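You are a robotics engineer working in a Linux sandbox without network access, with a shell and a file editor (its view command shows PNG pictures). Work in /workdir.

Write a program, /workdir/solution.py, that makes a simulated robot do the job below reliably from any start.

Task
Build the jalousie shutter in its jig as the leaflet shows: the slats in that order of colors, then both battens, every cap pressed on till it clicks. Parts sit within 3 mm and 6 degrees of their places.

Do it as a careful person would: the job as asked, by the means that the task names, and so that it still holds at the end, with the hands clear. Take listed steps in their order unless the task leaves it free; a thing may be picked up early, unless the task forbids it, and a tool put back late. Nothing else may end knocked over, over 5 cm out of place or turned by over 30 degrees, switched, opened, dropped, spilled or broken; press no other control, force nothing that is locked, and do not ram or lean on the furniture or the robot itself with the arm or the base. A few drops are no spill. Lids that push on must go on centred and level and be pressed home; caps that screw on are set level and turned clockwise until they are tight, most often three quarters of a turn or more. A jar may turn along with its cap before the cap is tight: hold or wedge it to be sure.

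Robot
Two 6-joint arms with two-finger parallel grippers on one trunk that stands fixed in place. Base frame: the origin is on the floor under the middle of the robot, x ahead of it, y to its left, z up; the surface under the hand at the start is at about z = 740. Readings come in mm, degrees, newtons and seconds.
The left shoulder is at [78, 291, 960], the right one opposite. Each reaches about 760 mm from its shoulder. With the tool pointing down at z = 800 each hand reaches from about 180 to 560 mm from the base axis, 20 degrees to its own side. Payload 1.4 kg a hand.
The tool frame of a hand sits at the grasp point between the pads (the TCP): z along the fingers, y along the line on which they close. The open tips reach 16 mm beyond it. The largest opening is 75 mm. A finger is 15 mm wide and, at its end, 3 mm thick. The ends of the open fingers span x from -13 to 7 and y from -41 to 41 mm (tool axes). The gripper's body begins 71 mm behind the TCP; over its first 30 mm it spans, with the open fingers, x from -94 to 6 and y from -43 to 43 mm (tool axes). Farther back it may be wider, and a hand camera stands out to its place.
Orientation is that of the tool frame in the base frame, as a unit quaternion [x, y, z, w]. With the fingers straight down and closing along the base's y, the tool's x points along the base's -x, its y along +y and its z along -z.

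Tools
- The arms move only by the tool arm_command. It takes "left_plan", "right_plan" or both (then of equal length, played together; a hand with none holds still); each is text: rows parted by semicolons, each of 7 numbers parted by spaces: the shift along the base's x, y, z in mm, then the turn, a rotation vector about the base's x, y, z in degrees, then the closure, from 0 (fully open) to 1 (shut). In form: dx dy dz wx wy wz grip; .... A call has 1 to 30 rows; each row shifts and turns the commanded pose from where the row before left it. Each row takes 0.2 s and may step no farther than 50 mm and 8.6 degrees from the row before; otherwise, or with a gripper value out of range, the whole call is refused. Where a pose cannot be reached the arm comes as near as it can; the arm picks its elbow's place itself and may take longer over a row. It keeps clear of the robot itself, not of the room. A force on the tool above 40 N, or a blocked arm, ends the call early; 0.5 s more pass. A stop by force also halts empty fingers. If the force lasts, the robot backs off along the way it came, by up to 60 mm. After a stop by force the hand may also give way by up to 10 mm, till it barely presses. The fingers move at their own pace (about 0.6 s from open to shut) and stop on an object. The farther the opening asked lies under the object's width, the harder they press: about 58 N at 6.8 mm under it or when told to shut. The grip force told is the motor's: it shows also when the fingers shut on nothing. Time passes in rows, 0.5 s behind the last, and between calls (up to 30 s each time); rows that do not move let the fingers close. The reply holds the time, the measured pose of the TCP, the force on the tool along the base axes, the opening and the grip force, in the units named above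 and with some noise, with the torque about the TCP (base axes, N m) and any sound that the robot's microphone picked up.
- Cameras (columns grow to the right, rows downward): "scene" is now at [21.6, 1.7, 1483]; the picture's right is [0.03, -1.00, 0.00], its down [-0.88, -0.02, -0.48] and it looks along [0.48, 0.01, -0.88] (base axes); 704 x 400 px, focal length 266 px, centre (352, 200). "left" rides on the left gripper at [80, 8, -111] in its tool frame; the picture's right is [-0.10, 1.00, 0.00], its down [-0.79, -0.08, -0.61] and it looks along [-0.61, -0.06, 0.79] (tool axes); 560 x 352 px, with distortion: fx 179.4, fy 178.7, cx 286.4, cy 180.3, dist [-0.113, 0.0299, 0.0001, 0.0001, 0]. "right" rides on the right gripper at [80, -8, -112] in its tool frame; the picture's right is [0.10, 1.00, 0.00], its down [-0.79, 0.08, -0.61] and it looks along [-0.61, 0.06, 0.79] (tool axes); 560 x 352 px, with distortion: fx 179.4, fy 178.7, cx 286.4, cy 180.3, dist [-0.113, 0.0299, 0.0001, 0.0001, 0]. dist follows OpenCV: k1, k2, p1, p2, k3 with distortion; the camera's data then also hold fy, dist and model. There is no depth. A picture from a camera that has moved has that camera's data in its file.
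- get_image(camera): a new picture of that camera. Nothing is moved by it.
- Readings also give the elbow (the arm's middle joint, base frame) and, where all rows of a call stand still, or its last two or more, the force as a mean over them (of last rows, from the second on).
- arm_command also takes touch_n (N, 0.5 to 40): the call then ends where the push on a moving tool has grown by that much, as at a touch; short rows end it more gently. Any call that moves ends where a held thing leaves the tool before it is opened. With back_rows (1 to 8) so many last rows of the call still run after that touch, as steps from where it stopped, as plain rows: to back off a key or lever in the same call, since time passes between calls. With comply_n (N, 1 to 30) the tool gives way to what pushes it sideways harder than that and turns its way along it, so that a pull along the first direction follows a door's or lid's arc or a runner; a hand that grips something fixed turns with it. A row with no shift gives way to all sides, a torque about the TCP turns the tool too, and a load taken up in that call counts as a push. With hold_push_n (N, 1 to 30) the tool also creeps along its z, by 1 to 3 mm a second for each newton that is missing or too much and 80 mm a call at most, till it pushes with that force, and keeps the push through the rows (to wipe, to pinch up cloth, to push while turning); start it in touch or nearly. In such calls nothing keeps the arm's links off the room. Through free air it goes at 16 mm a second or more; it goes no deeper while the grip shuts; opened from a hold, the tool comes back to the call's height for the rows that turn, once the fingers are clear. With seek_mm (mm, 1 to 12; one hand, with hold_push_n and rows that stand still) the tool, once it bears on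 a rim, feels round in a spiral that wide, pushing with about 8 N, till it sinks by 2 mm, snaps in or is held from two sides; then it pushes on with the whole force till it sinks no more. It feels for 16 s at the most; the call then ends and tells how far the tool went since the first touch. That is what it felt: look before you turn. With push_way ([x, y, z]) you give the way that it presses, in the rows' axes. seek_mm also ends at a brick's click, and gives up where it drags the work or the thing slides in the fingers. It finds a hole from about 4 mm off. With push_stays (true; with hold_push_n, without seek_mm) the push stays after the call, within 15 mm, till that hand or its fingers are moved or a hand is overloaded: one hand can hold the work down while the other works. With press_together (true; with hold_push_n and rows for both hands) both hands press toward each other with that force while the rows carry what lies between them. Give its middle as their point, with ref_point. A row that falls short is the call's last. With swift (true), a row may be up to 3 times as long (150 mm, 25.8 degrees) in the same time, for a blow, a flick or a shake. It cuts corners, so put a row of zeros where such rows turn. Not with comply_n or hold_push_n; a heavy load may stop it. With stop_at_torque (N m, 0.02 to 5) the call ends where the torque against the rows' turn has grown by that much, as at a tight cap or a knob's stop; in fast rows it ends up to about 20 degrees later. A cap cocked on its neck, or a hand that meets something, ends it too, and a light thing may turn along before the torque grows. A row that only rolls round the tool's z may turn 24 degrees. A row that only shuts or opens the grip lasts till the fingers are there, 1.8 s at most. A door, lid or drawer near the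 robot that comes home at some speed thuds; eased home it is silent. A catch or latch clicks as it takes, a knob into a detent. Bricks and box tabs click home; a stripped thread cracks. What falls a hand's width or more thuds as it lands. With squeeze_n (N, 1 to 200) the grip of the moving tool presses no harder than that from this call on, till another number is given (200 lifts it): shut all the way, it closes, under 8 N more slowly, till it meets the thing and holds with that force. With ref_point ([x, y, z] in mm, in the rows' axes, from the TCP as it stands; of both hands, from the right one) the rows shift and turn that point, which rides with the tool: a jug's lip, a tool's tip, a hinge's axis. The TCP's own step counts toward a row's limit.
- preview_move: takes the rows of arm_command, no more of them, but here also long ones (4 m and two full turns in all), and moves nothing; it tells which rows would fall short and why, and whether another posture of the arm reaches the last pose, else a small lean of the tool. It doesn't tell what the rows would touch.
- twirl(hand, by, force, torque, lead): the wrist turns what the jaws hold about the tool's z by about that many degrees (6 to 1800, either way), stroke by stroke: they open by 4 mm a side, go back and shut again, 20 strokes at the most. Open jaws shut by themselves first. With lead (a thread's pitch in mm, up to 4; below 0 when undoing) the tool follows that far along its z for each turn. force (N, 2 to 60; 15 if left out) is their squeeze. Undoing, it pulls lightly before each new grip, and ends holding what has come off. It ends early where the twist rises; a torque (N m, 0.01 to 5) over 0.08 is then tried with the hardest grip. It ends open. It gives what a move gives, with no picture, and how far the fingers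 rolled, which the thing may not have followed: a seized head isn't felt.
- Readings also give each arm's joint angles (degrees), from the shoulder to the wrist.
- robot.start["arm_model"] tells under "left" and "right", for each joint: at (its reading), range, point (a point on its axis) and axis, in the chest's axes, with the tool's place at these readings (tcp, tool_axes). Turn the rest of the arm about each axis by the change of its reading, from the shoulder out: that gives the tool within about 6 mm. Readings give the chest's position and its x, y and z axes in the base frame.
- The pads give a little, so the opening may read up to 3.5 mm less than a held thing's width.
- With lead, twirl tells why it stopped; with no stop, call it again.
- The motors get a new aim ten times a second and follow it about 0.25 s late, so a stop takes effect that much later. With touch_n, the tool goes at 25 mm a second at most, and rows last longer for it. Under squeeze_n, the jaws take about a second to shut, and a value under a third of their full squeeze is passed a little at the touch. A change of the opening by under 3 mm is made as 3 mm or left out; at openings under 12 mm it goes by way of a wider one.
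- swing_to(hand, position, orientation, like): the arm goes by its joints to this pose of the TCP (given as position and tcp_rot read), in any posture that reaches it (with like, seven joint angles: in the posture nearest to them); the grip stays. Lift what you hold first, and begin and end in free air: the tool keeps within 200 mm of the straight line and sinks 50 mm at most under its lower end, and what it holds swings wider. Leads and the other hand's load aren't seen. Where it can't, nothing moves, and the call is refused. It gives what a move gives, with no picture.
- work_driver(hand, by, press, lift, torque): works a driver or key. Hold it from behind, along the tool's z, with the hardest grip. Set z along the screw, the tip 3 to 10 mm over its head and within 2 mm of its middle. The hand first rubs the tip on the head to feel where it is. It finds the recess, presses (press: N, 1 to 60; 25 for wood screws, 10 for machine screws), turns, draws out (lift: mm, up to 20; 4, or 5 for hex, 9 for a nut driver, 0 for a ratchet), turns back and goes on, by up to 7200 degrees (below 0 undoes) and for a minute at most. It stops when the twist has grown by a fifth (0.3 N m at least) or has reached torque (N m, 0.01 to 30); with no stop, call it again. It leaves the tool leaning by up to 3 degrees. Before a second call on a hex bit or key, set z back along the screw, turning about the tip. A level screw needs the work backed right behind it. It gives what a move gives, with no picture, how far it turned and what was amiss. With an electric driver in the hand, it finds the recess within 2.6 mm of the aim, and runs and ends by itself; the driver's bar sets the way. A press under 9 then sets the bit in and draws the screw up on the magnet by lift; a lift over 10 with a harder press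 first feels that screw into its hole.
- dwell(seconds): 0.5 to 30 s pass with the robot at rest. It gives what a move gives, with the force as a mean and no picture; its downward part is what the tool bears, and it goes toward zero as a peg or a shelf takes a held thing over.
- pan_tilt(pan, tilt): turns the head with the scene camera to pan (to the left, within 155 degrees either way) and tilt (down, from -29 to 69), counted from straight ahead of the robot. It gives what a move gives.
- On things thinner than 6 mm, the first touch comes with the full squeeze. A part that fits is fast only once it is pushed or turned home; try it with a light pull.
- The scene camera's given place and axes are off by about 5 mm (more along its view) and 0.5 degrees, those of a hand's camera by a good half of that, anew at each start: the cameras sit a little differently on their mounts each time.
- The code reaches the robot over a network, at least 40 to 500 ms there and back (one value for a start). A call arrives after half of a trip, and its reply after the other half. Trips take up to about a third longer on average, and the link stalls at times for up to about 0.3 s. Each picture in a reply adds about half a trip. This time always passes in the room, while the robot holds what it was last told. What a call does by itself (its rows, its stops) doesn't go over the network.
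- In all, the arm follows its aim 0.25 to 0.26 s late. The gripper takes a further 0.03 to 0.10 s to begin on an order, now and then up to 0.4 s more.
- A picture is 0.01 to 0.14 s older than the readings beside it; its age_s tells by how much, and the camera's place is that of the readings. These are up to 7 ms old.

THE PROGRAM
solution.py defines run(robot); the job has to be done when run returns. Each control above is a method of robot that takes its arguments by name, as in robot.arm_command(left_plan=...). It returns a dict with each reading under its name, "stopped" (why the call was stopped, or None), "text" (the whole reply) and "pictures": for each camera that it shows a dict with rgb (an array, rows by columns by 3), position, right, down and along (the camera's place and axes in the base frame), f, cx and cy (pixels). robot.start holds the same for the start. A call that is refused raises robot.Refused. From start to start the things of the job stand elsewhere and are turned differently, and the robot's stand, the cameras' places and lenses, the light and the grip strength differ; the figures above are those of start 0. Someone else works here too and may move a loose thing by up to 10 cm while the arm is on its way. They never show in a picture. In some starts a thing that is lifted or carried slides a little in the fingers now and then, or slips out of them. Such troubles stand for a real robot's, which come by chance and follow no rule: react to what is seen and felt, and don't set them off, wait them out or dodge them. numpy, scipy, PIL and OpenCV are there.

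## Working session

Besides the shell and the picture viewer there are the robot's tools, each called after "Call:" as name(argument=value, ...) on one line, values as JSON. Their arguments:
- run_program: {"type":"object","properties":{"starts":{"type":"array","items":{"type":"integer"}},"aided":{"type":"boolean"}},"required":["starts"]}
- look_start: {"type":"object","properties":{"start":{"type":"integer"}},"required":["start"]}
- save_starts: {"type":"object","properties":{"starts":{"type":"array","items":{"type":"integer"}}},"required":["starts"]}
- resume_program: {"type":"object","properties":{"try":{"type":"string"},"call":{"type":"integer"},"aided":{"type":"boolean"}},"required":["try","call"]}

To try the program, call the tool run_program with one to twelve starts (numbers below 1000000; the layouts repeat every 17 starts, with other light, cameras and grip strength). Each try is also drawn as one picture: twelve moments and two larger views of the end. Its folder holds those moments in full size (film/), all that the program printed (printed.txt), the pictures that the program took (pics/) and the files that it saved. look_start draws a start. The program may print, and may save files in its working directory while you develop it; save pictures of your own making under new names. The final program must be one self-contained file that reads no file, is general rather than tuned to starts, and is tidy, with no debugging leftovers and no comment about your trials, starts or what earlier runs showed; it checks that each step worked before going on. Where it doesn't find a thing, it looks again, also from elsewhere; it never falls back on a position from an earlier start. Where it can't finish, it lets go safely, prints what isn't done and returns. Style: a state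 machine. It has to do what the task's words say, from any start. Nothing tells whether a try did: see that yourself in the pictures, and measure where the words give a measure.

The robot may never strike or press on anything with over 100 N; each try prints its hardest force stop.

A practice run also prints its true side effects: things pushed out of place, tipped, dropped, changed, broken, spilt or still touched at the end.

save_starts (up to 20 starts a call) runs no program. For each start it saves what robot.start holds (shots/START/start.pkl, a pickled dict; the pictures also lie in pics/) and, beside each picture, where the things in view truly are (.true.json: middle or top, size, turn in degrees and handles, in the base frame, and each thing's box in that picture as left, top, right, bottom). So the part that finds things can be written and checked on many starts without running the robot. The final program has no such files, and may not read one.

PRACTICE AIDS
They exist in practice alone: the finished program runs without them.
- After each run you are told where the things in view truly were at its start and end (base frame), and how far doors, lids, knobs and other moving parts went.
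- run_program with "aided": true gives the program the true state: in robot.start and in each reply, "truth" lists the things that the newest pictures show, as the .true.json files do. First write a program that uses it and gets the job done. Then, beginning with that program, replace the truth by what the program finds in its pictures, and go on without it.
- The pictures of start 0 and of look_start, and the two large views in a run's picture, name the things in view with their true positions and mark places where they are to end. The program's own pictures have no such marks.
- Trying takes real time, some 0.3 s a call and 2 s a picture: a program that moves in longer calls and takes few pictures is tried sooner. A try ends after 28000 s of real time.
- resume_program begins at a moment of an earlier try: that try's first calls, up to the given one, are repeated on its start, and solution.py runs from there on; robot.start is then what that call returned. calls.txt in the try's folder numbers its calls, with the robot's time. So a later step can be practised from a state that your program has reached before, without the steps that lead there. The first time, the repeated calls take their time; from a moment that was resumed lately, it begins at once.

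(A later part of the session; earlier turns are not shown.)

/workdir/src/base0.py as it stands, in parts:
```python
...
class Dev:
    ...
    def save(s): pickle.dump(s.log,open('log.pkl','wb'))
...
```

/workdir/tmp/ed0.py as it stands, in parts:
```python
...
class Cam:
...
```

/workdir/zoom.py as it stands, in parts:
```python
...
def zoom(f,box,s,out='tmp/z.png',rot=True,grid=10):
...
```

View /workdir/start0/pics/000_scene.png

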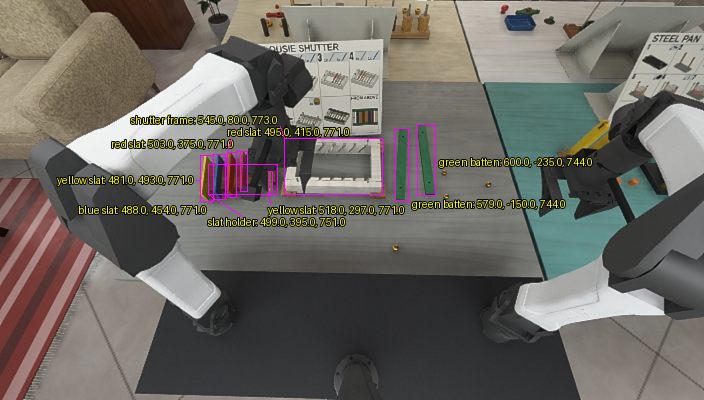

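```bash
cd /workdir; cat mont.py zoom.py; ls runs/005_start0/pics | tr '\n' ' '; echo; ls runs/006_start0/pics; python3 - <<'E'
import pickle
for r in ['005','006']:
    L=pickle.load(open(f'runs/{r}_start0/log.pkl','rb'))
    print([(i,l['tag'],l['kw']['camera']) for i,l in enumerate(L) if l['name']=='get_image'])
E
cat shots/0/pics/000_scene.true.json | python3 -c "
import json,sys
d=json.load(sys.stdin)
for t in (d if isinstance(d,list) else d.get('things',d)): print(t)"
```

```text
import sys
from PIL import Image, ImageDraw
def mont(files,out='tmp/z.png',cols=3,scale=1,rot=True,crop=None):
    ims=[]
    for f in files:
        im=Image.open(f).convert('RGB')
        if rot and 'scene' not in f: im=im.rotate(180)
        if crop: im=im.crop(crop)
        im=im.resize((int(im.width*scale),int(im.height*scale)),Image.BICUBIC)
        ImageDraw.Draw(im).text((3,3),f.split('/')[-1],fill=(255,255,0))
        ims.append(im)
    w=max(i.width for i in ims);h=max(i.height for i in ims)
    W=Image.new('RGB',(w*cols,h*((len(ims)+cols-1)//cols)))
    for i,im in enumerate(ims): W.paste(im,((i%cols)*w,(i//cols)*h))
    W.save(out)
if __name__=='__main__':
    mont(sys.argv[3:],cols=int(sys.argv[1]),scale=float(sys.argv[2]))
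import sys
from PIL import Image, ImageDraw
def zoom(f,box,s,out='tmp/z.png',rot=True,grid=10):
    im=Image.open(f).convert('RGB') if isinstance(f,str) else Image.fromarray(f)
    if rot: im=im.rotate(180)
    im=im.crop(box); im=im.resize((im.width*s,im.height*s),Image.BICUBIC)
    d=ImageDraw.Draw(im)
    if grid:
        for x in range((box[0]+grid-1)//grid*grid,box[2],grid):
            d.line([((x-box[0]+.5)*s,0),((x-box[0]+.5)*s,6)],fill=(255,0,255))
            if x%(2*grid)==0:d.text(((x-box[0])*s,7),str(x),fill=(255,0,255))
        for y in range((box[1]+grid-1)//grid*grid,box[3],grid):
            d.line([(0,(y-box[1]+.5)*s),(6,(y-box[1]+.5)*s)],fill=(255,0,255))
            if y%(2*grid)==0:d.text((7,(y-box[1])*s),str(y),fill=(255,0,255))
    if out: im.save(out)
    return im
000_left.json 000_left.png 000_right.json 000_right.png 000_scene.json 000_scene.png 005_scene.json 005_scene.png 007_scene.json 007_scene.png 009_scene.json 009_scene.png 011_scene.json 011_scene.png 013_scene.json 013_scene.png 016_left.json 016_left.png 019_left.json 019_left.png 021_left.json 021_left.png 023_left.json 023_left.png 025_left.json 025_left.png 028_left.json 028_left.png 030_left.json 030_left.png 032_left.json 032_left.png 035_left.json 035_left.png 037_left.json 037_left.png 039_left.json 039_left.png 042_left.json 042_left.png 044_left.json 044_left.png 047_left.json 047_left.png 049_left.json 049_left.png 051_left.json 051_left.png 054_left.json 054_left.png 056_left.json 056_left.png 059_left.json 059_left.png 061_left.json 061_left.png 063_left.json 063_left.png 065_left.json 065_left.png 068_left.json 068_left.png 070_left.json 070_left.png 072_left.json 072_left.png 074_left.json 074_left.png 077_left.json 077_left.png 079_left.json 079_left.png 081_left.json 081_left.png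 083_left.json 083_left.png 086_left.json 086_left.png 088_left.json 088_left.png 090_left.json 090_left.png 092_left.json 092_left.png 095_left.json 095_left.png 097_left.json 097_left.png 099_left.json 099_left.png 101_left.json 101_left.png 104_left.json 104_left.png 106_left.json 106_left.png 108_left.json 108_left.png 110_left.json 110_left.png 113_left.json 113_left.png 115_left.json 115_left.png 117_left.json 117_left.png 119_left.json 119_left.png 122_left.json 122_left.png 124_left.json 124_left.png 126_left.json 126_left.png 128_left.json 128_left.png 131_left.json 131_left.png 133_left.json 133_left.png 135_left.json 135_left.png 137_left.json 137_left.png 140_left.json 140_left.png 142_left.json 142_left.png 144_left.json 144_left.png 146_left.json 146_left.png 149_left.json 149_left.png 151_left.json 151_left.png 153_left.json 153_left.png 155_left.json 155_left.png 158_left.json 158_left.png 160_left.json 160_left.png 162_left.json 162_left.png 164_left.json 164_left.png 166_left.json 166_left.png 169_left.json 169_left.png 171_left.json 171_left.png 173_left.json 173_left.png 175_left.json 175_left.png 177_left.json 177_left.png 180_left.json 180_left.png 182_left.json 182_left.png 185_left.json 185_left.png 188_left.json 188_left.png 190_left.json 190_left.png 192_left.json 192_left.png 194_left.json 194_left.png 197_left.json 197_left.png 202_right.json 202_right.png 204_right.json 204_right.png 206_right.json 206_right.png 208_right.json 208_right.png 210_right.json 210_right.png 213_right.json 213_right.png 215_right.json 215_right.png 217_right.json 217_right.png 219_right.json 219_right.png 222_right.json 222_right.png 224_right.json 224_right.png 226_right.json 226_right.png 228_right.json 228_right.png 230_right.json 230_right.png 233_right.json 233_right.png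 235_right.json 235_right.png 237_right.json 237_right.png 239_right.json 239_right.png 241_right.json 241_right.png 243_right.json 243_right.png 246_right.json 246_right.png 248_right.json 248_right.png 250_right.json 250_right.png 252_right.json 252_right.png 254_right.json 254_right.png 
000_left.json
000_left.png
000_right.json
000_right.png
000_scene.json
000_scene.png
082_left.json
082_left.png
084_left.json
084_left.png
085_scene.json
085_scene.png
088_left.json
088_left.png
090_left.json
090_left.png
091_scene.json
091_scene.png
094_left.json
094_left.png
097_left.json
097_left.png
098_scene.json
098_scene.png
101_left.json
101_left.png
103_left.json
103_left.png
104_scene.json
104_scene.png
[(3, '', 'scene'), (5, '', 'scene'), (7, '', 'scene'), (9, '', 'scene'), (11, '', 'scene'), (14, 'view', 'left'), (16, 'view', 'left'), (18, 'view', 'left'), (20, 'view', 'left'), (22, 'view', 'left'), (24, 'view', 'left'), (26, 'view', 'left'), (28, 'view', 'left'), (30, 'view', 'left'), (32, 'view', 'left'), (34, 'view', 'left'), (36, 'view', 'left'), (38, 'view', 'left'), (40, 'view', 'left'), (42, 'view', 'left'), (44, 'view', 'left'), (46, 'view', 'left'), (48, 'view', 'left'), (50, 'view', 'left'), (52, 'h0', 'left'), (54, 'hyst', 'left'), (56, 'hyst', 'left'), (58, 'hyst', 'left'), (60, 'hyst', 'left'), (62, 'hyst', 'left'), (64, 'hyst', 'left'), (66, 'hyst', 'left'), (68, 'hyst', 'left'), (70, 'hyst', 'left'), (72, 'hyst', 'left'), (74, 'hyst', 'left'), (76, 'hyst', 'left'), (78, 'hyst', 'left'), (80, 'hyst', 'left'), (82, 'hyst', 'left'), (84, 'hyst', 'left'), (86, 'hyst', 'left'), (88, 'hyst', 'left'), (90, 'hyst', 'left'), (92, 'hyst', 'left'), (94, 'hyst', 'left'), (96, 'hyst', 'left'), (98, 'hyst', 'left'), (100, 'hyst', 'left'), (102, 'hyst', 'left'), (104, 'hyst',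 'left'), (106, 'hyst', 'left'), (108, 'hyst', 'left'), (110, 'hyst', 'left'), (112, 'hyst', 'left'), (114, 'hyst', 'left'), (116, 'hyst', 'left'), (118, 'hyst', 'left'), (120, 'hyst', 'left'), (122, 'hyst', 'left'), (124, 'hyst', 'left'), (126, 'hyst', 'left'), (128, 'hyst', 'left'), (130, 'hyst', 'left'), (132, 'hyst', 'left'), (134, 'hyst', 'left'), (136, 'hyst', 'left'), (138, 'hyst', 'left'), (140, 'hyst', 'left'), (142, 'hyst', 'left'), (144, 'hyst', 'left'), (146, 'hyst', 'left'), (148, 'hyst', 'left'), (150, 'hyst', 'left'), (152, 'hyst', 'left'), (154, 'hyst', 'left'), (156, 'hyst', 'left'), (158, 'hyst', 'left'), (160, 'hyst', 'left'), (163, 'holder', 'left'), (165, 'holder', 'left'), (167, 'holder', 'left'), (169, 'holder', 'left'), (171, 'holder', 'left'), (173, 'holder', 'left'), (177, 'view', 'right'), (179, 'view', 'right'), (181, 'view', 'right'), (183, 'view', 'right'), (185, 'view', 'right'), (187, 'view', 'right'), (189, 'view', 'right'), (191, 'view', 'right'), (193, 'batten', 'right'), (195, 'batten', 'right'), (197, 'batten', 'right'), (199, 'batten', 'right'), (201, 'batten', 'right'), (203, 'batten', 'right'), (205, 'batten', 'right'), (207, 'batten', 'right'), (209, 'batten', 'right'), (211, 'grip', 'right'), (213, 'grip', 'right'), (215, 'grip', 'right'), (217, 'grip', 'right'), (219, 'grip', 'right'), (221, 'grip', 'right'), (223, 'grip', 'right'), (225, 'grip', 'right')]
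[(66, 'side', 'left'), (68, 'side', 'left'), (69, 'side', 'scene'), (72, 'side', 'left'), (74, 'side', 'left'), (75, 'side', 'scene'), (78, 'side', 'left'), (80, 'side', 'left'), (81, 'side', 'scene'), (84, 'side', 'left'), (86, 'side', 'left'), (87, 'side', 'scene')]
{'name': 'blue slat', 'centre': [510.0, 336.0, 771.0], 'size': [7.0, 150.0, 46.0], 'yaw': -79.0, 'tilt': 0, 'foot_top_z': [748.0, 794.0]}
{'name': 'yellow slat', 'centre': [481.0, 493.0, 771.0], 'size': [7.0, 150.0, 46.0], 'yaw': -79.0, 'tilt': 0, 'foot_top_z': [748.0, 794.0], 'box': [200, 155, 213, 201]}
{'name': 'red slat', 'centre': [503.0, 375.0, 771.0], 'size': [7.0, 150.0, 46.0], 'yaw': -79.0, 'tilt': 0, 'foot_top_z': [748.0, 794.0], 'box': [240, 151, 247, 191]}
{'name': 'yellow slat', 'centre': [518.0, 297.0, 771.0], 'size': [7.0, 150.0, 46.0], 'yaw': -79.0, 'tilt': 0, 'foot_top_z': [748.0, 794.0], 'box': [268, 171, 272, 192]}
{'name': 'blue slat', 'centre': [488.0, 454.0, 771.0], 'size': [7.0, 150.0, 46.0], 'yaw': -79.0, 'tilt': 0, 'foot_top_z': [748.0, 794.0], 'box': [213, 154, 225, 199]}
{'name': 'red slat', 'centre': [495.0, 415.0, 771.0], 'size': [7.0, 150.0, 46.0], 'yaw': -79.0, 'tilt': 0, 'foot_top_z': [748.0, 794.0], 'box': [227, 152, 236, 197]}
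{'name': 'green batten', 'centre': [579.0, -150.0, 744.0], 'size': [304.0, 31.0, 9.0], 'yaw': -6.0, 'tilt': 0, 'foot_top_z': [740.0, 749.0], 'box': [395, 128, 408, 200]}
{'name': 'green batten', 'centre': [600.0, -235.0, 744.0], 'size': [304.0, 31.0, 9.0], 'yaw': 0.0, 'tilt': 0, 'foot_top_z': [740.0, 749.0], 'box': [417, 124, 435, 195]}
{'name': 'brass dome cap', 'centre': [488.0, -429.0, 747.0], 'size': [16.0, 16.0, 14.0], 'yaw': -158.0, 'tilt': 0, 'foot_top_z': [740.0, 754.0]}
{'name': 'brass dome cap', 'centre': [440.0, -284.0, 747.0], 'size': [16.0, 16.0, 14.0], 'yaw': 88.0, 'tilt': 0, 'foot_top_z': [740.0, 754.0]}
{'name': 'brass dome cap', 'centre': [265.0, -111.0, 747.0], 'size': [16.0, 16.0, 14.0], 'yaw': -110.0, 'tilt': 0, 'foot_top_z': [740.0, 754.0]}
{'name': 'brass dome cap', 'centre': [533.0, -291.0, 747.0], 'size': [16.0, 16.0, 14.0], 'yaw': -156.0, 'tilt': 0, 'foot_top_z': [740.0, 754.0]}
{'name': 'shutter frame', 'centre': [545.0, 80.0, 773.0], 'size': [304.0, 196.0, 65.0], 'yaw': -90.0, 'tilt': 0, 'foot_top_z': [740.0, 805.0], 'box': [284, 138, 382, 194]}
{'name': 'slat holder', 'centre': [499.0, 395.0, 751.0], 'size': [236.0, 90.0, 22.0], 'yaw': -79.0, 'tilt': 0, 'foot_top_z': [740.0, 762.0], 'box': [208, 164, 277, 194]}
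```

```bash
cd /workdir; python3 mont.py 2 1.5 runs/006_start0/pics/{082,084,088,090,094,101}_left.png
```

```text
(no output)
```

View /workdir/tmp/z.png

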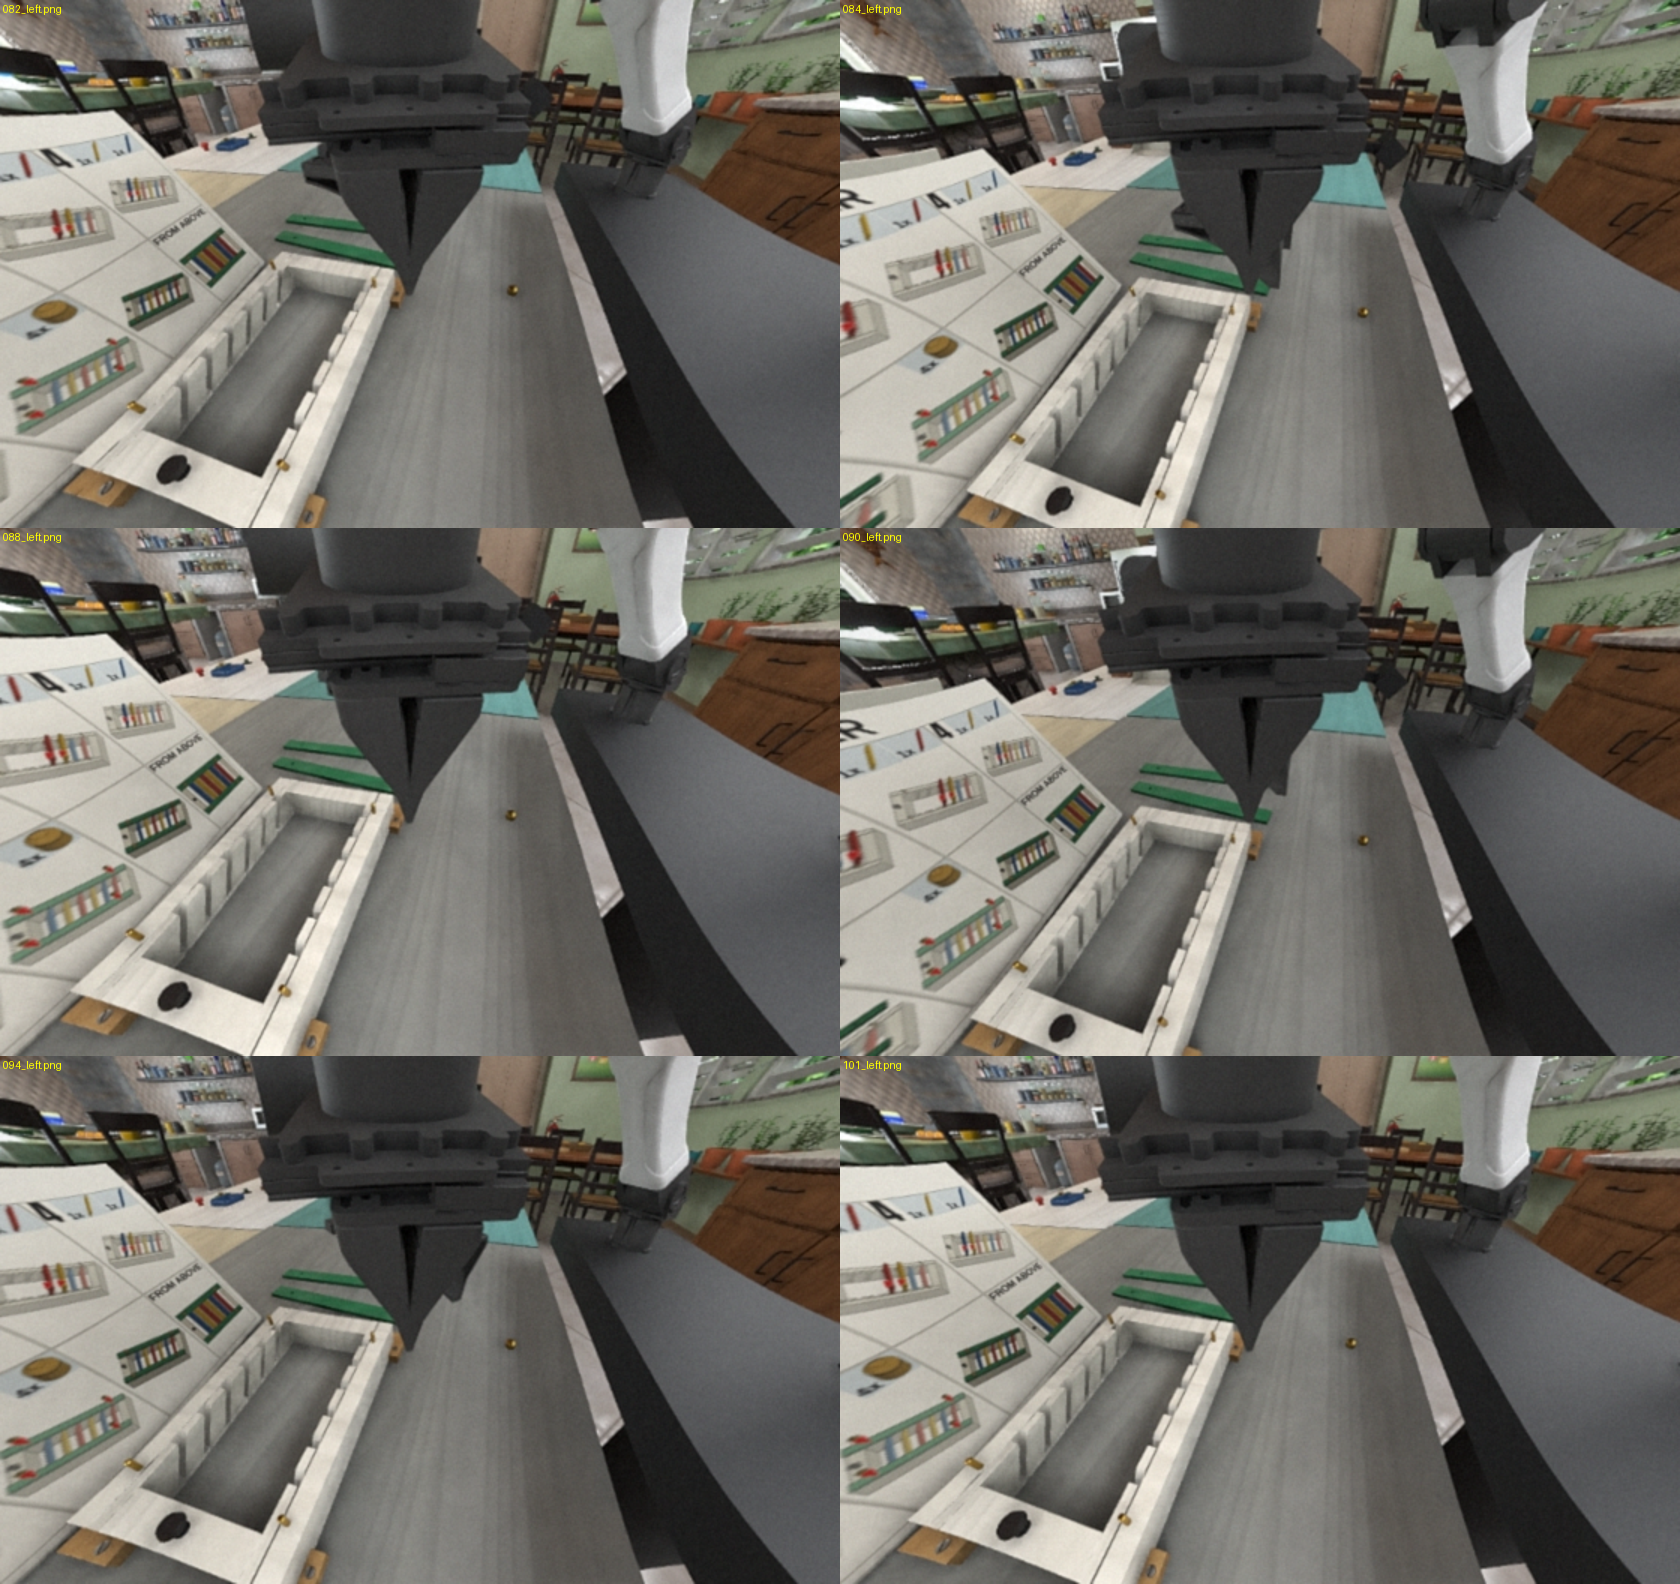

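```bash
cd /workdir; python3 mont.py 2 1.5 runs/005_start0/pics/{185,188,190,192,194,197}_left.png; cp tmp/z.png tmp/m0.png; python3 mont.py 2 1.5 runs/005_start0/pics/{222,226,230,233,235,237}_right.png; cp tmp/z.png tmp/m1.png
```

```text
(no output)
```

View /workdir/tmp/m0.png

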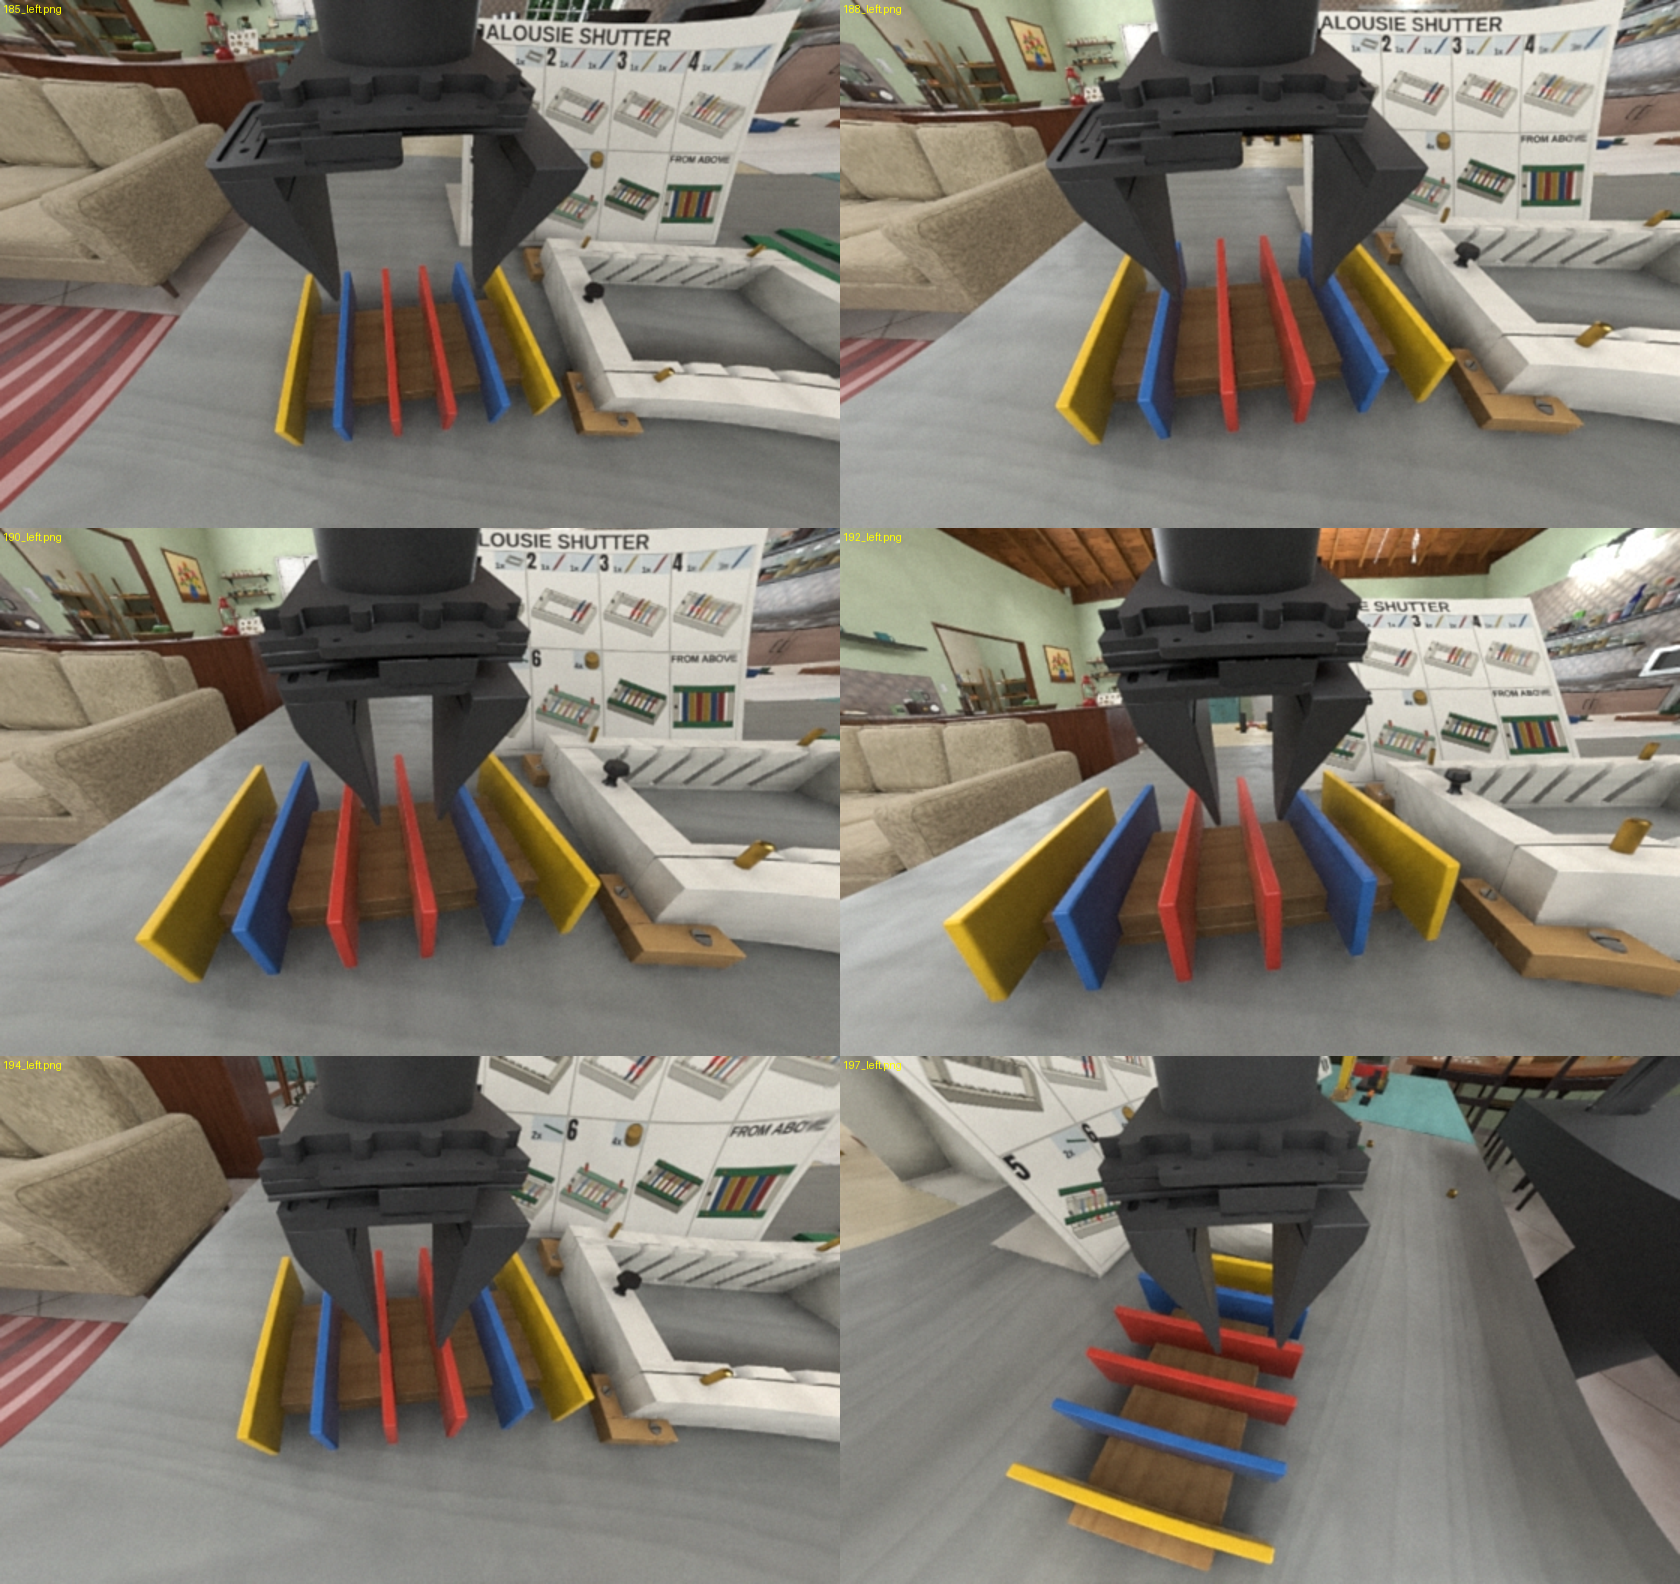

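View /workdir/tmp/m1.png

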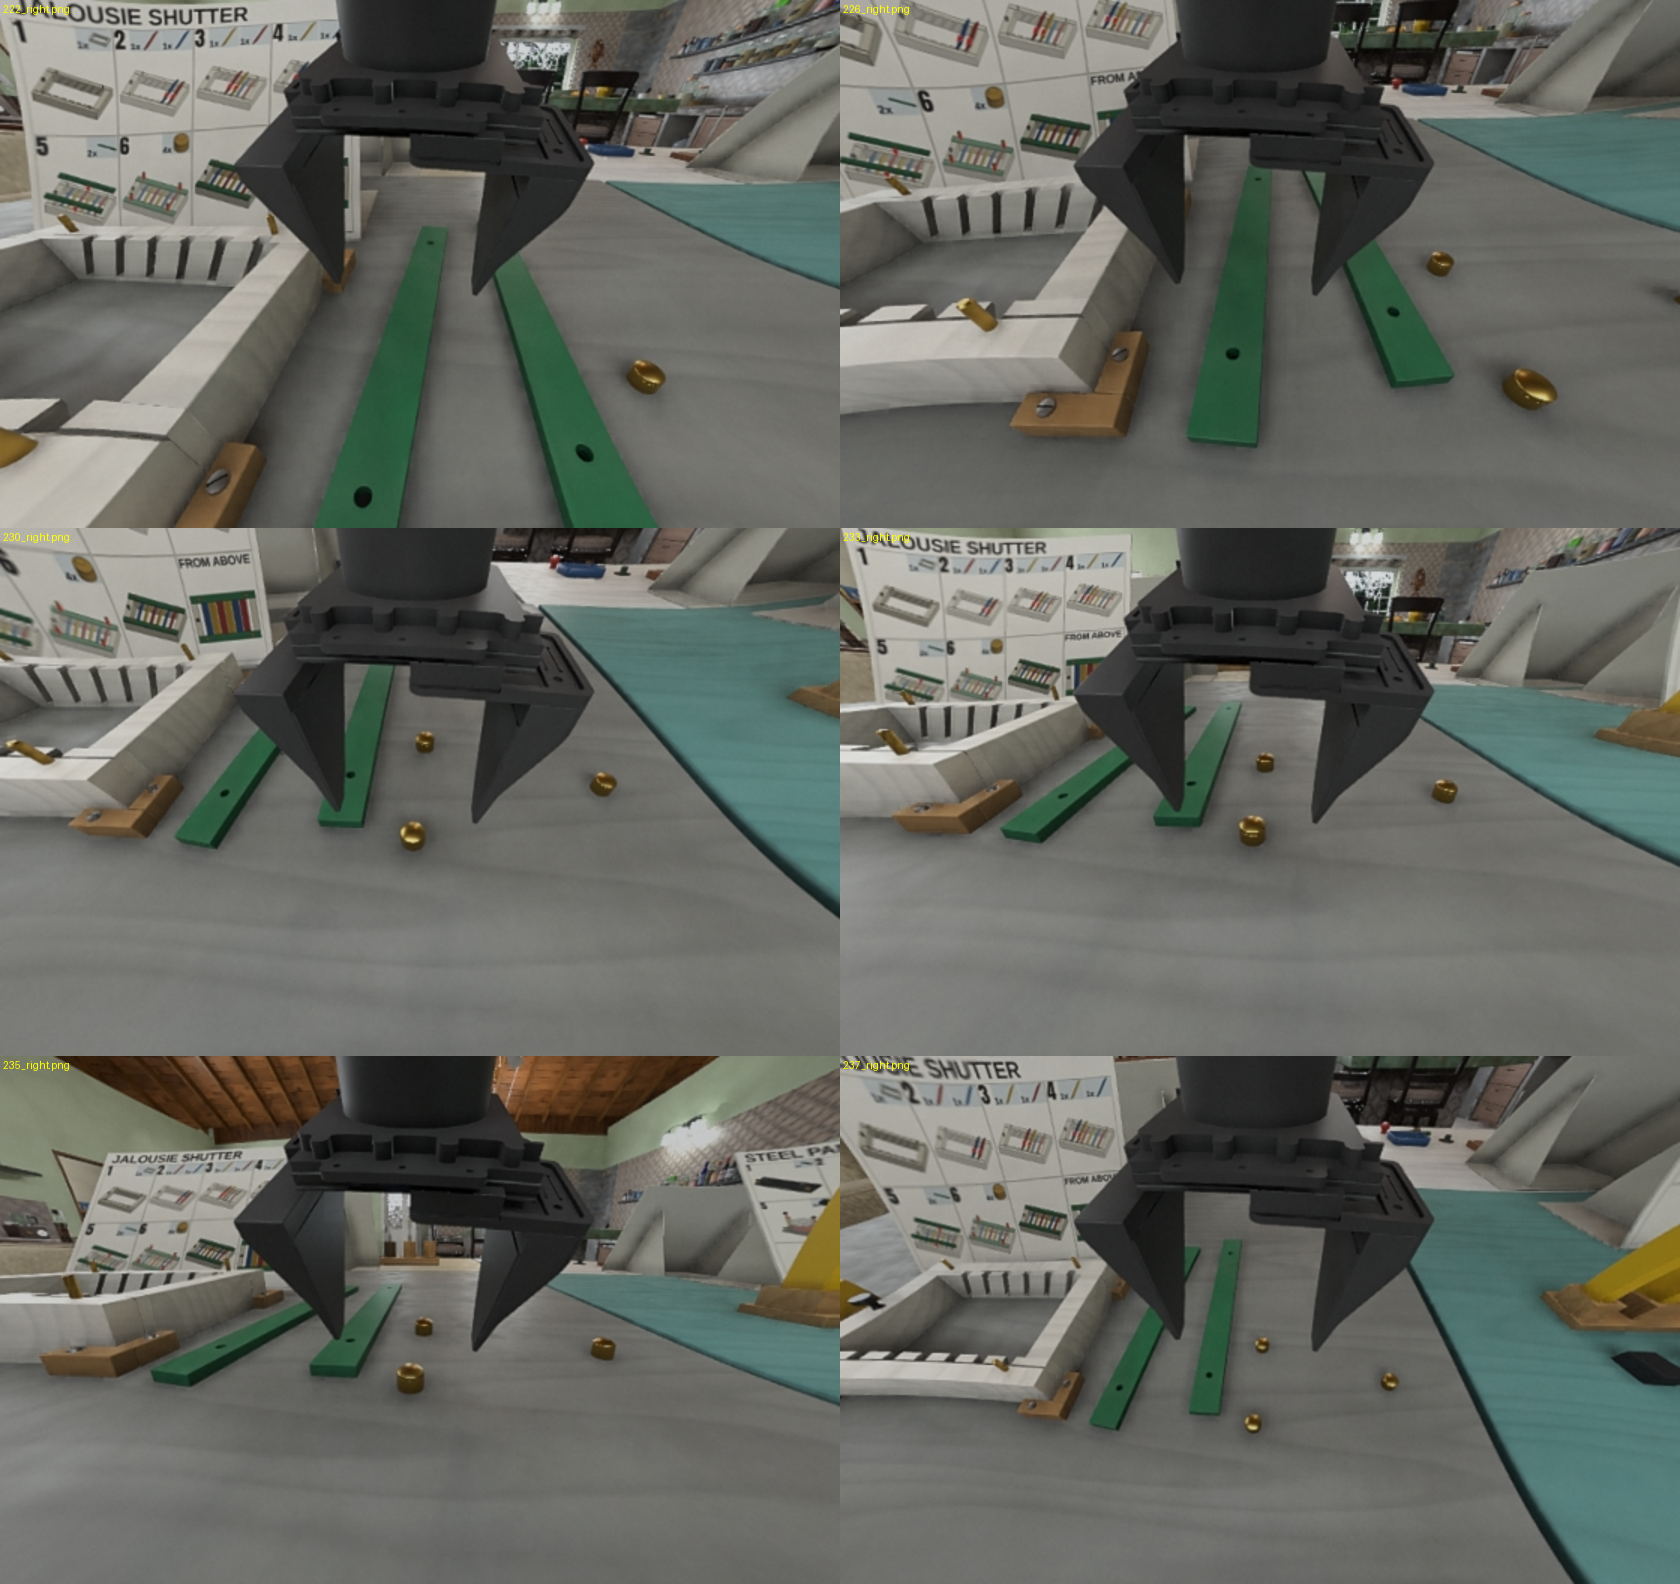

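```bash
cd /workdir; python3 - <<'E'
import pickle,numpy as np
from zoom import zoom
from PIL import Image
L=pickle.load(open('runs/005_start0/log.pkl','rb'))
G=[l for l in L if l['tag']=='grip' and l['name']=='get_image']
print([l['state']['right_grip_width'] for l in G])
ims=[]
for l in [G[0],G[2]]:
    rgb=l['r']['pictures']['right']['rgb']
    g=(255*(rgb/255.)**.55).astype(np.uint8)
    ims.append(zoom(g,(145,40,405,210),6,out=None))
W=Image.new('RGB',(ims[0].width,ims[0].height*2))
for i,m in enumerate(ims): W.paste(m,(0,i*m.height))
W.save('tmp/z.png')
E
```

```text
[75.0, 56.1, 38.1, 29.9, 23.1, 15.0, 7.9, 0.0]
```

View /workdir/tmp/z.png

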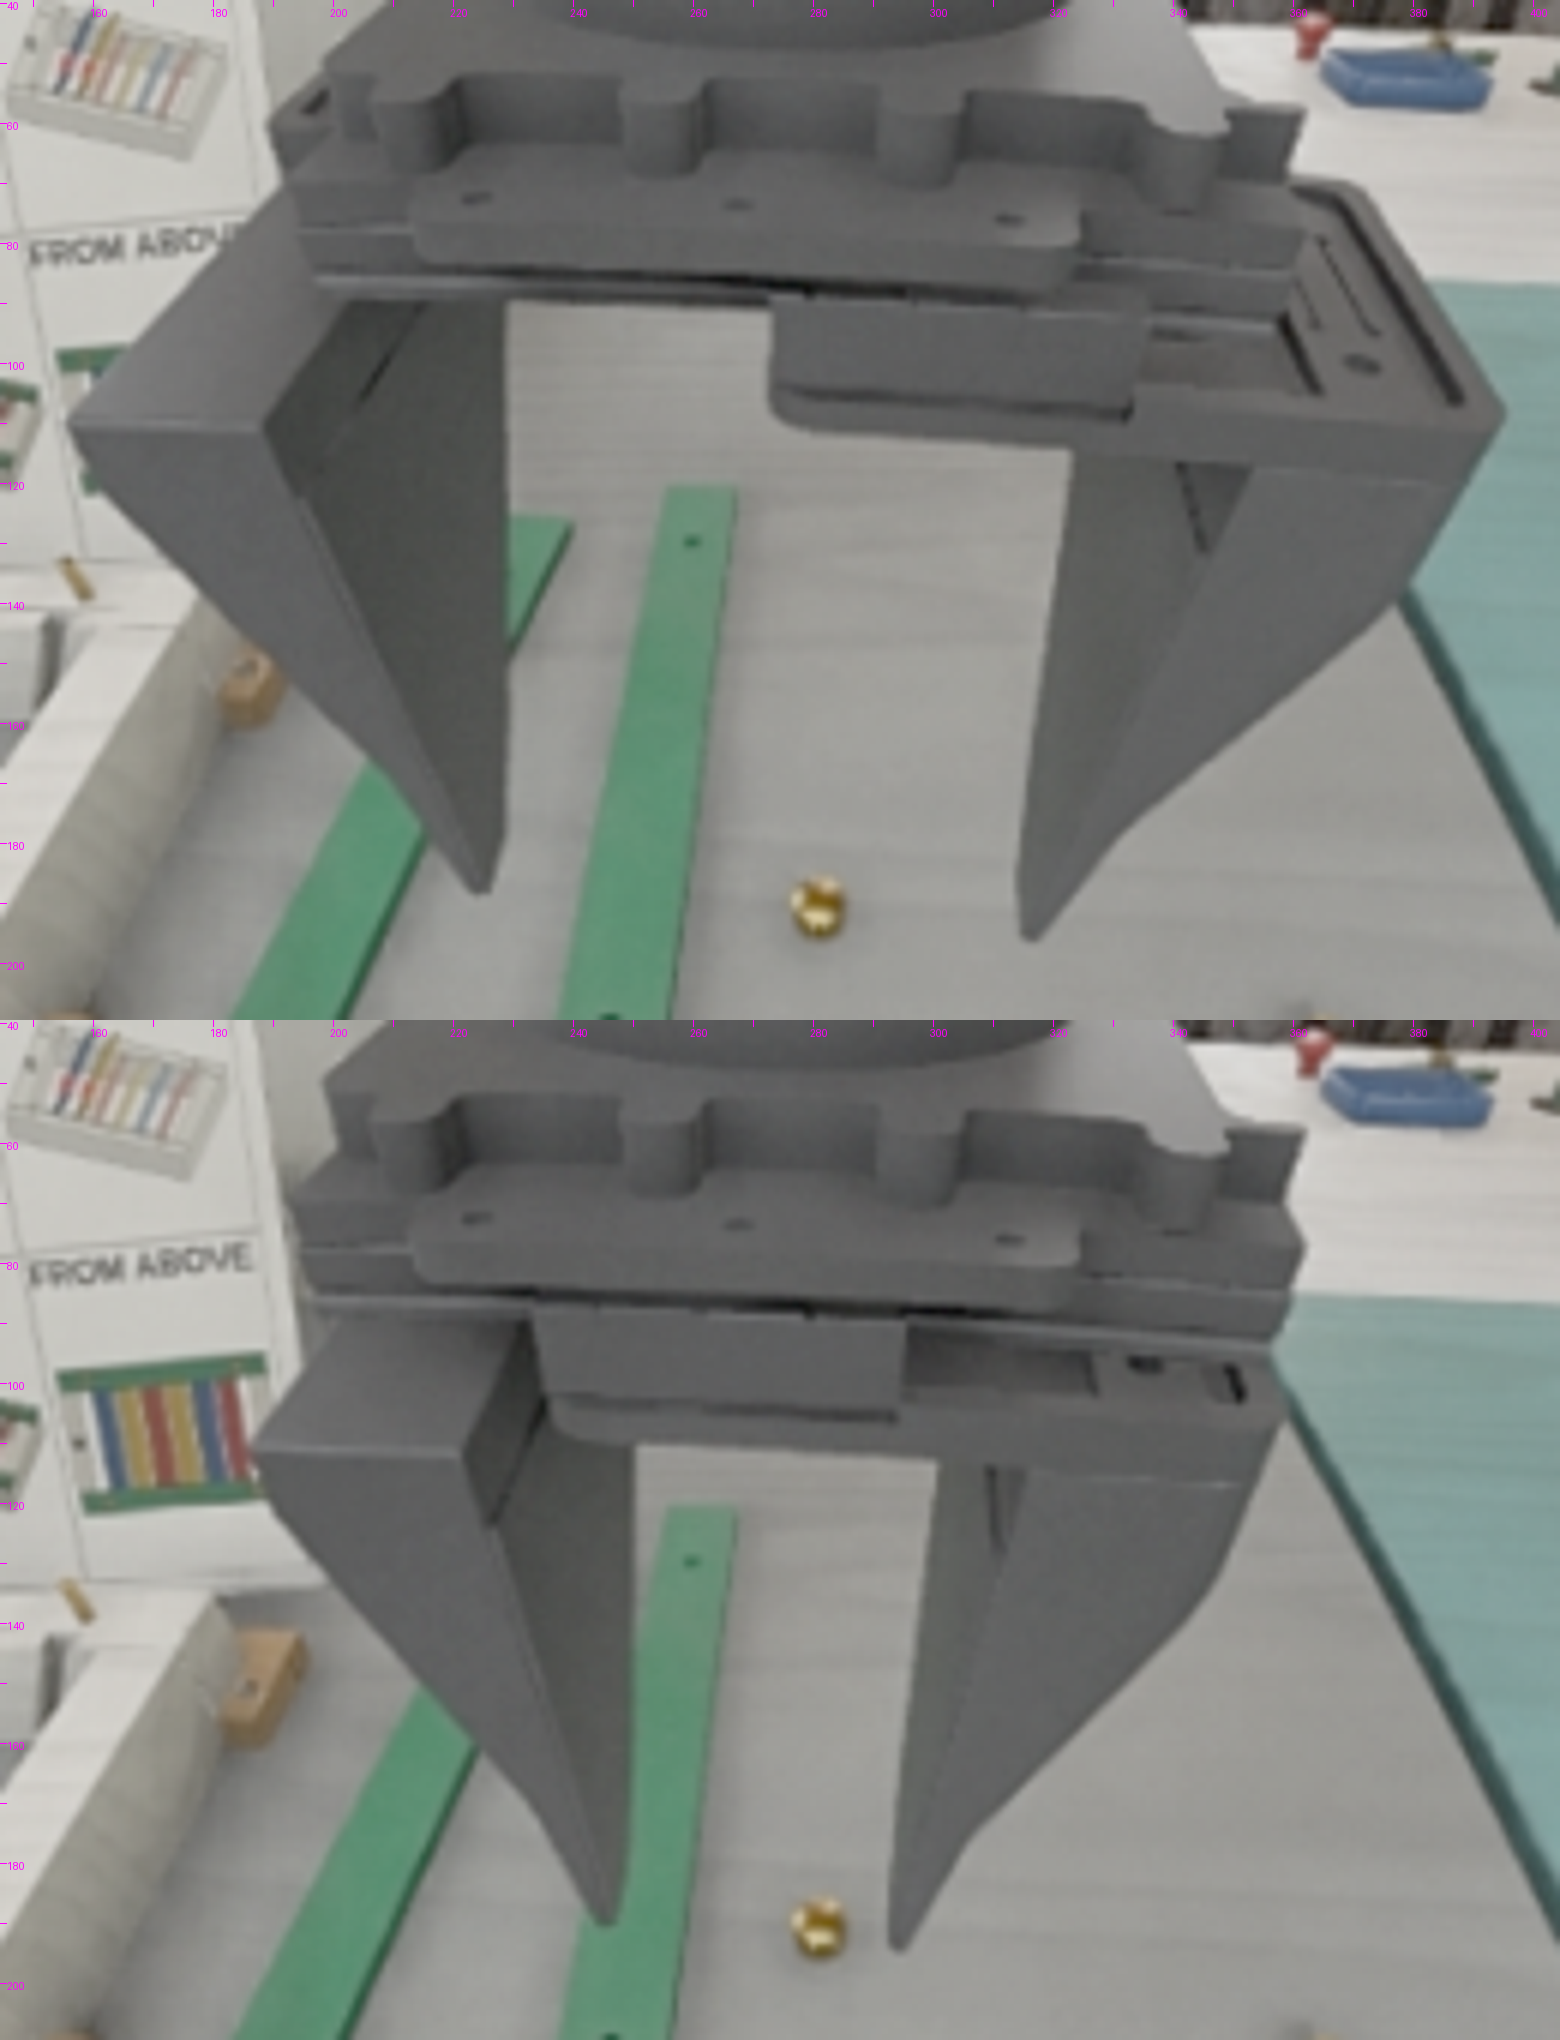

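```bash
cd /workdir; cat > tmp/fing.py <<'E'
import sys; sys.path.insert(0,'tmp'); sys.path.insert(0,'src')
from ed0 import *
L=pickle.load(open('runs/005_start0/log.pkl','rb'))
G=[l for l in L if l['tag']=='grip' and l['name']=='get_image']
l=G[0]; j=l['r']['pictures']['right']; print({k:v for k,v in j.items() if k!='rgb'})
c=Cam(j); st=l['state']; p=np.array(st['right_position']); R=Rot.from_quat(st['right_tcp_rot']).as_matrix()
cp=R.T@(c.p-p); cR=R.T@c.R; print(cp,cR)
K=np.array([[c.f[0],0,c.c[0]],[0,c.f[1],c.c[1]],[0,0,1]])
def ray(u,v):
    x=cv2.undistortPoints(np.array([[[559-u,351-v]]],float),K,c.k)[0,0]; return cR@np.r_[x,1]
def tri(a,b,dy):
    d1=ray(*a);d2=ray(*b); A=np.c_[d1,-d2]; t=np.linalg.lstsq(A,[0,dy,0],rcond=None)[0]; return cp+d1*t[0]
def onp(a,y): d=ray(*a); return cp+d*(y-cp[1])/d[1]
for n,a,b in [('tip',(224.5,188.3),(245.3,190.2)),('inner base',(188.3,111),(221.5,112)),('outer base',(156,110.5),(186.3,111)),('pt',(194.5,122.5),(226.5,123.5)),('o2',(160.5,121),(190,122))]:
    print(n,tri(a,b,18.45))
for n,a,b in [('tip',(316.5,196),(294.5,194.3)),('inner',(353,117.5),(315.5,116)),('outer',(386,120),(350,117))]:
    print(n,tri(a,b,-18.45))
for a in [(228.8,90),(228.8,120),(228.8,150),(228.8,177),(226.3,187.5),(188.3,111),(194.5,122.5),(205,145),(215,168),(223,184)]: print(a,onp(a,37.5))
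for a in [(323,115),(319,150),(314,185),(314.7,195),(353,117.5),(335,157),(319,190)]: print(a,onp(a,-37.5))
E
python3 tmp/fing.py
```

```text
{'position': array([ 359.5, -291. , 1010. ]), 'right': array([-0.09,  1.  , -0.01]), 'down': array([0.78, 0.07, 0.62]), 'along': array([ 0.62,  0.05, -0.79]), 'f': 179.4, 'cx': 286.4, 'cy': 180.3, 'fy': 178.7, 'dist': array([-0.11,  0.03,  0.  ,  0.  ,  0.  ]), 'model': 'radial', 'age_s': 0.036}
[  80.04   -7.89 -111.39] [[ 0.1  -0.79 -0.61]
 [ 1.    0.08  0.06]
 [-0.   -0.61  0.79]]
tip [ 2.35 42.15 19.96]
inner base [  3.72  44.75 -58.46]
outer base [  2.96  64.93 -57.83]
pt [  4.63  43.18 -51.66]
o2 [  4.55  64.29 -51.86]
tip [  2.62 -36.75  19.34]
inner [  3.74 -39.75 -59.99]
outer [  2.42 -57.16 -59.4 ]
(228.8, 90) [-43.6   37.5  -45.54]
(228.8, 120) [-30.93  37.5  -27.34]
(228.8, 150) [-16.88  37.5   -8.32]
(228.8, 177) [-2.85 37.5   9.65]
(226.3, 187.5) [ 6.69 37.5  11.1 ]
(188.3, 111) [ 14.23  37.5  -65.75]
(194.5, 122.5) [ 13.02  37.5  -58.31]
(205, 145) [ 11.75  37.5  -41.63]
(215, 168) [ 11.05  37.5  -19.82]
(223, 184) [ 9.26 37.5   2.07]
(323, 115) [-52.64 -37.5  -22.08]
(319, 150) [-34.36 -37.5    2.02]
(314, 185) [-16.26 -37.5   31.13]
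(314.7, 195) [ -4.6  -37.5   30.01]
(353, 117.5) [  9.13 -37.5  -63.62]
(335, 157) [  6.16 -37.5  -33.36]
(319, 190) [  0.94 -37.5   12.36]
```

```bash
cd /workdir; ls runs/006_start0/film; python3 - <<'E'
from zoom import zoom
from PIL import Image
a=zoom('runs/006_start0/pics/085_scene.png',(250,120,490,330),4,out=None,rot=False,grid=0)
b=zoom('runs/006_start0/pics/104_scene.png',(250,120,490,330),4,out=None,rot=False,grid=0)
W=Image.new('RGB',(a.width*2,a.height)); W.paste(a,(0,0)); W.paste(b,(a.width,0)); W.point(lambda v:255*(v/255)**.6).save('tmp/z.png')
E
```

```text
00_0s.png
01_12s.png
02_24s.png
03_35s.png
04_46s.png
05_58s.png
06_63s.png
07_75s.png
08_86s.png
09_96s.png
10_102s.png
11_107s.png
```

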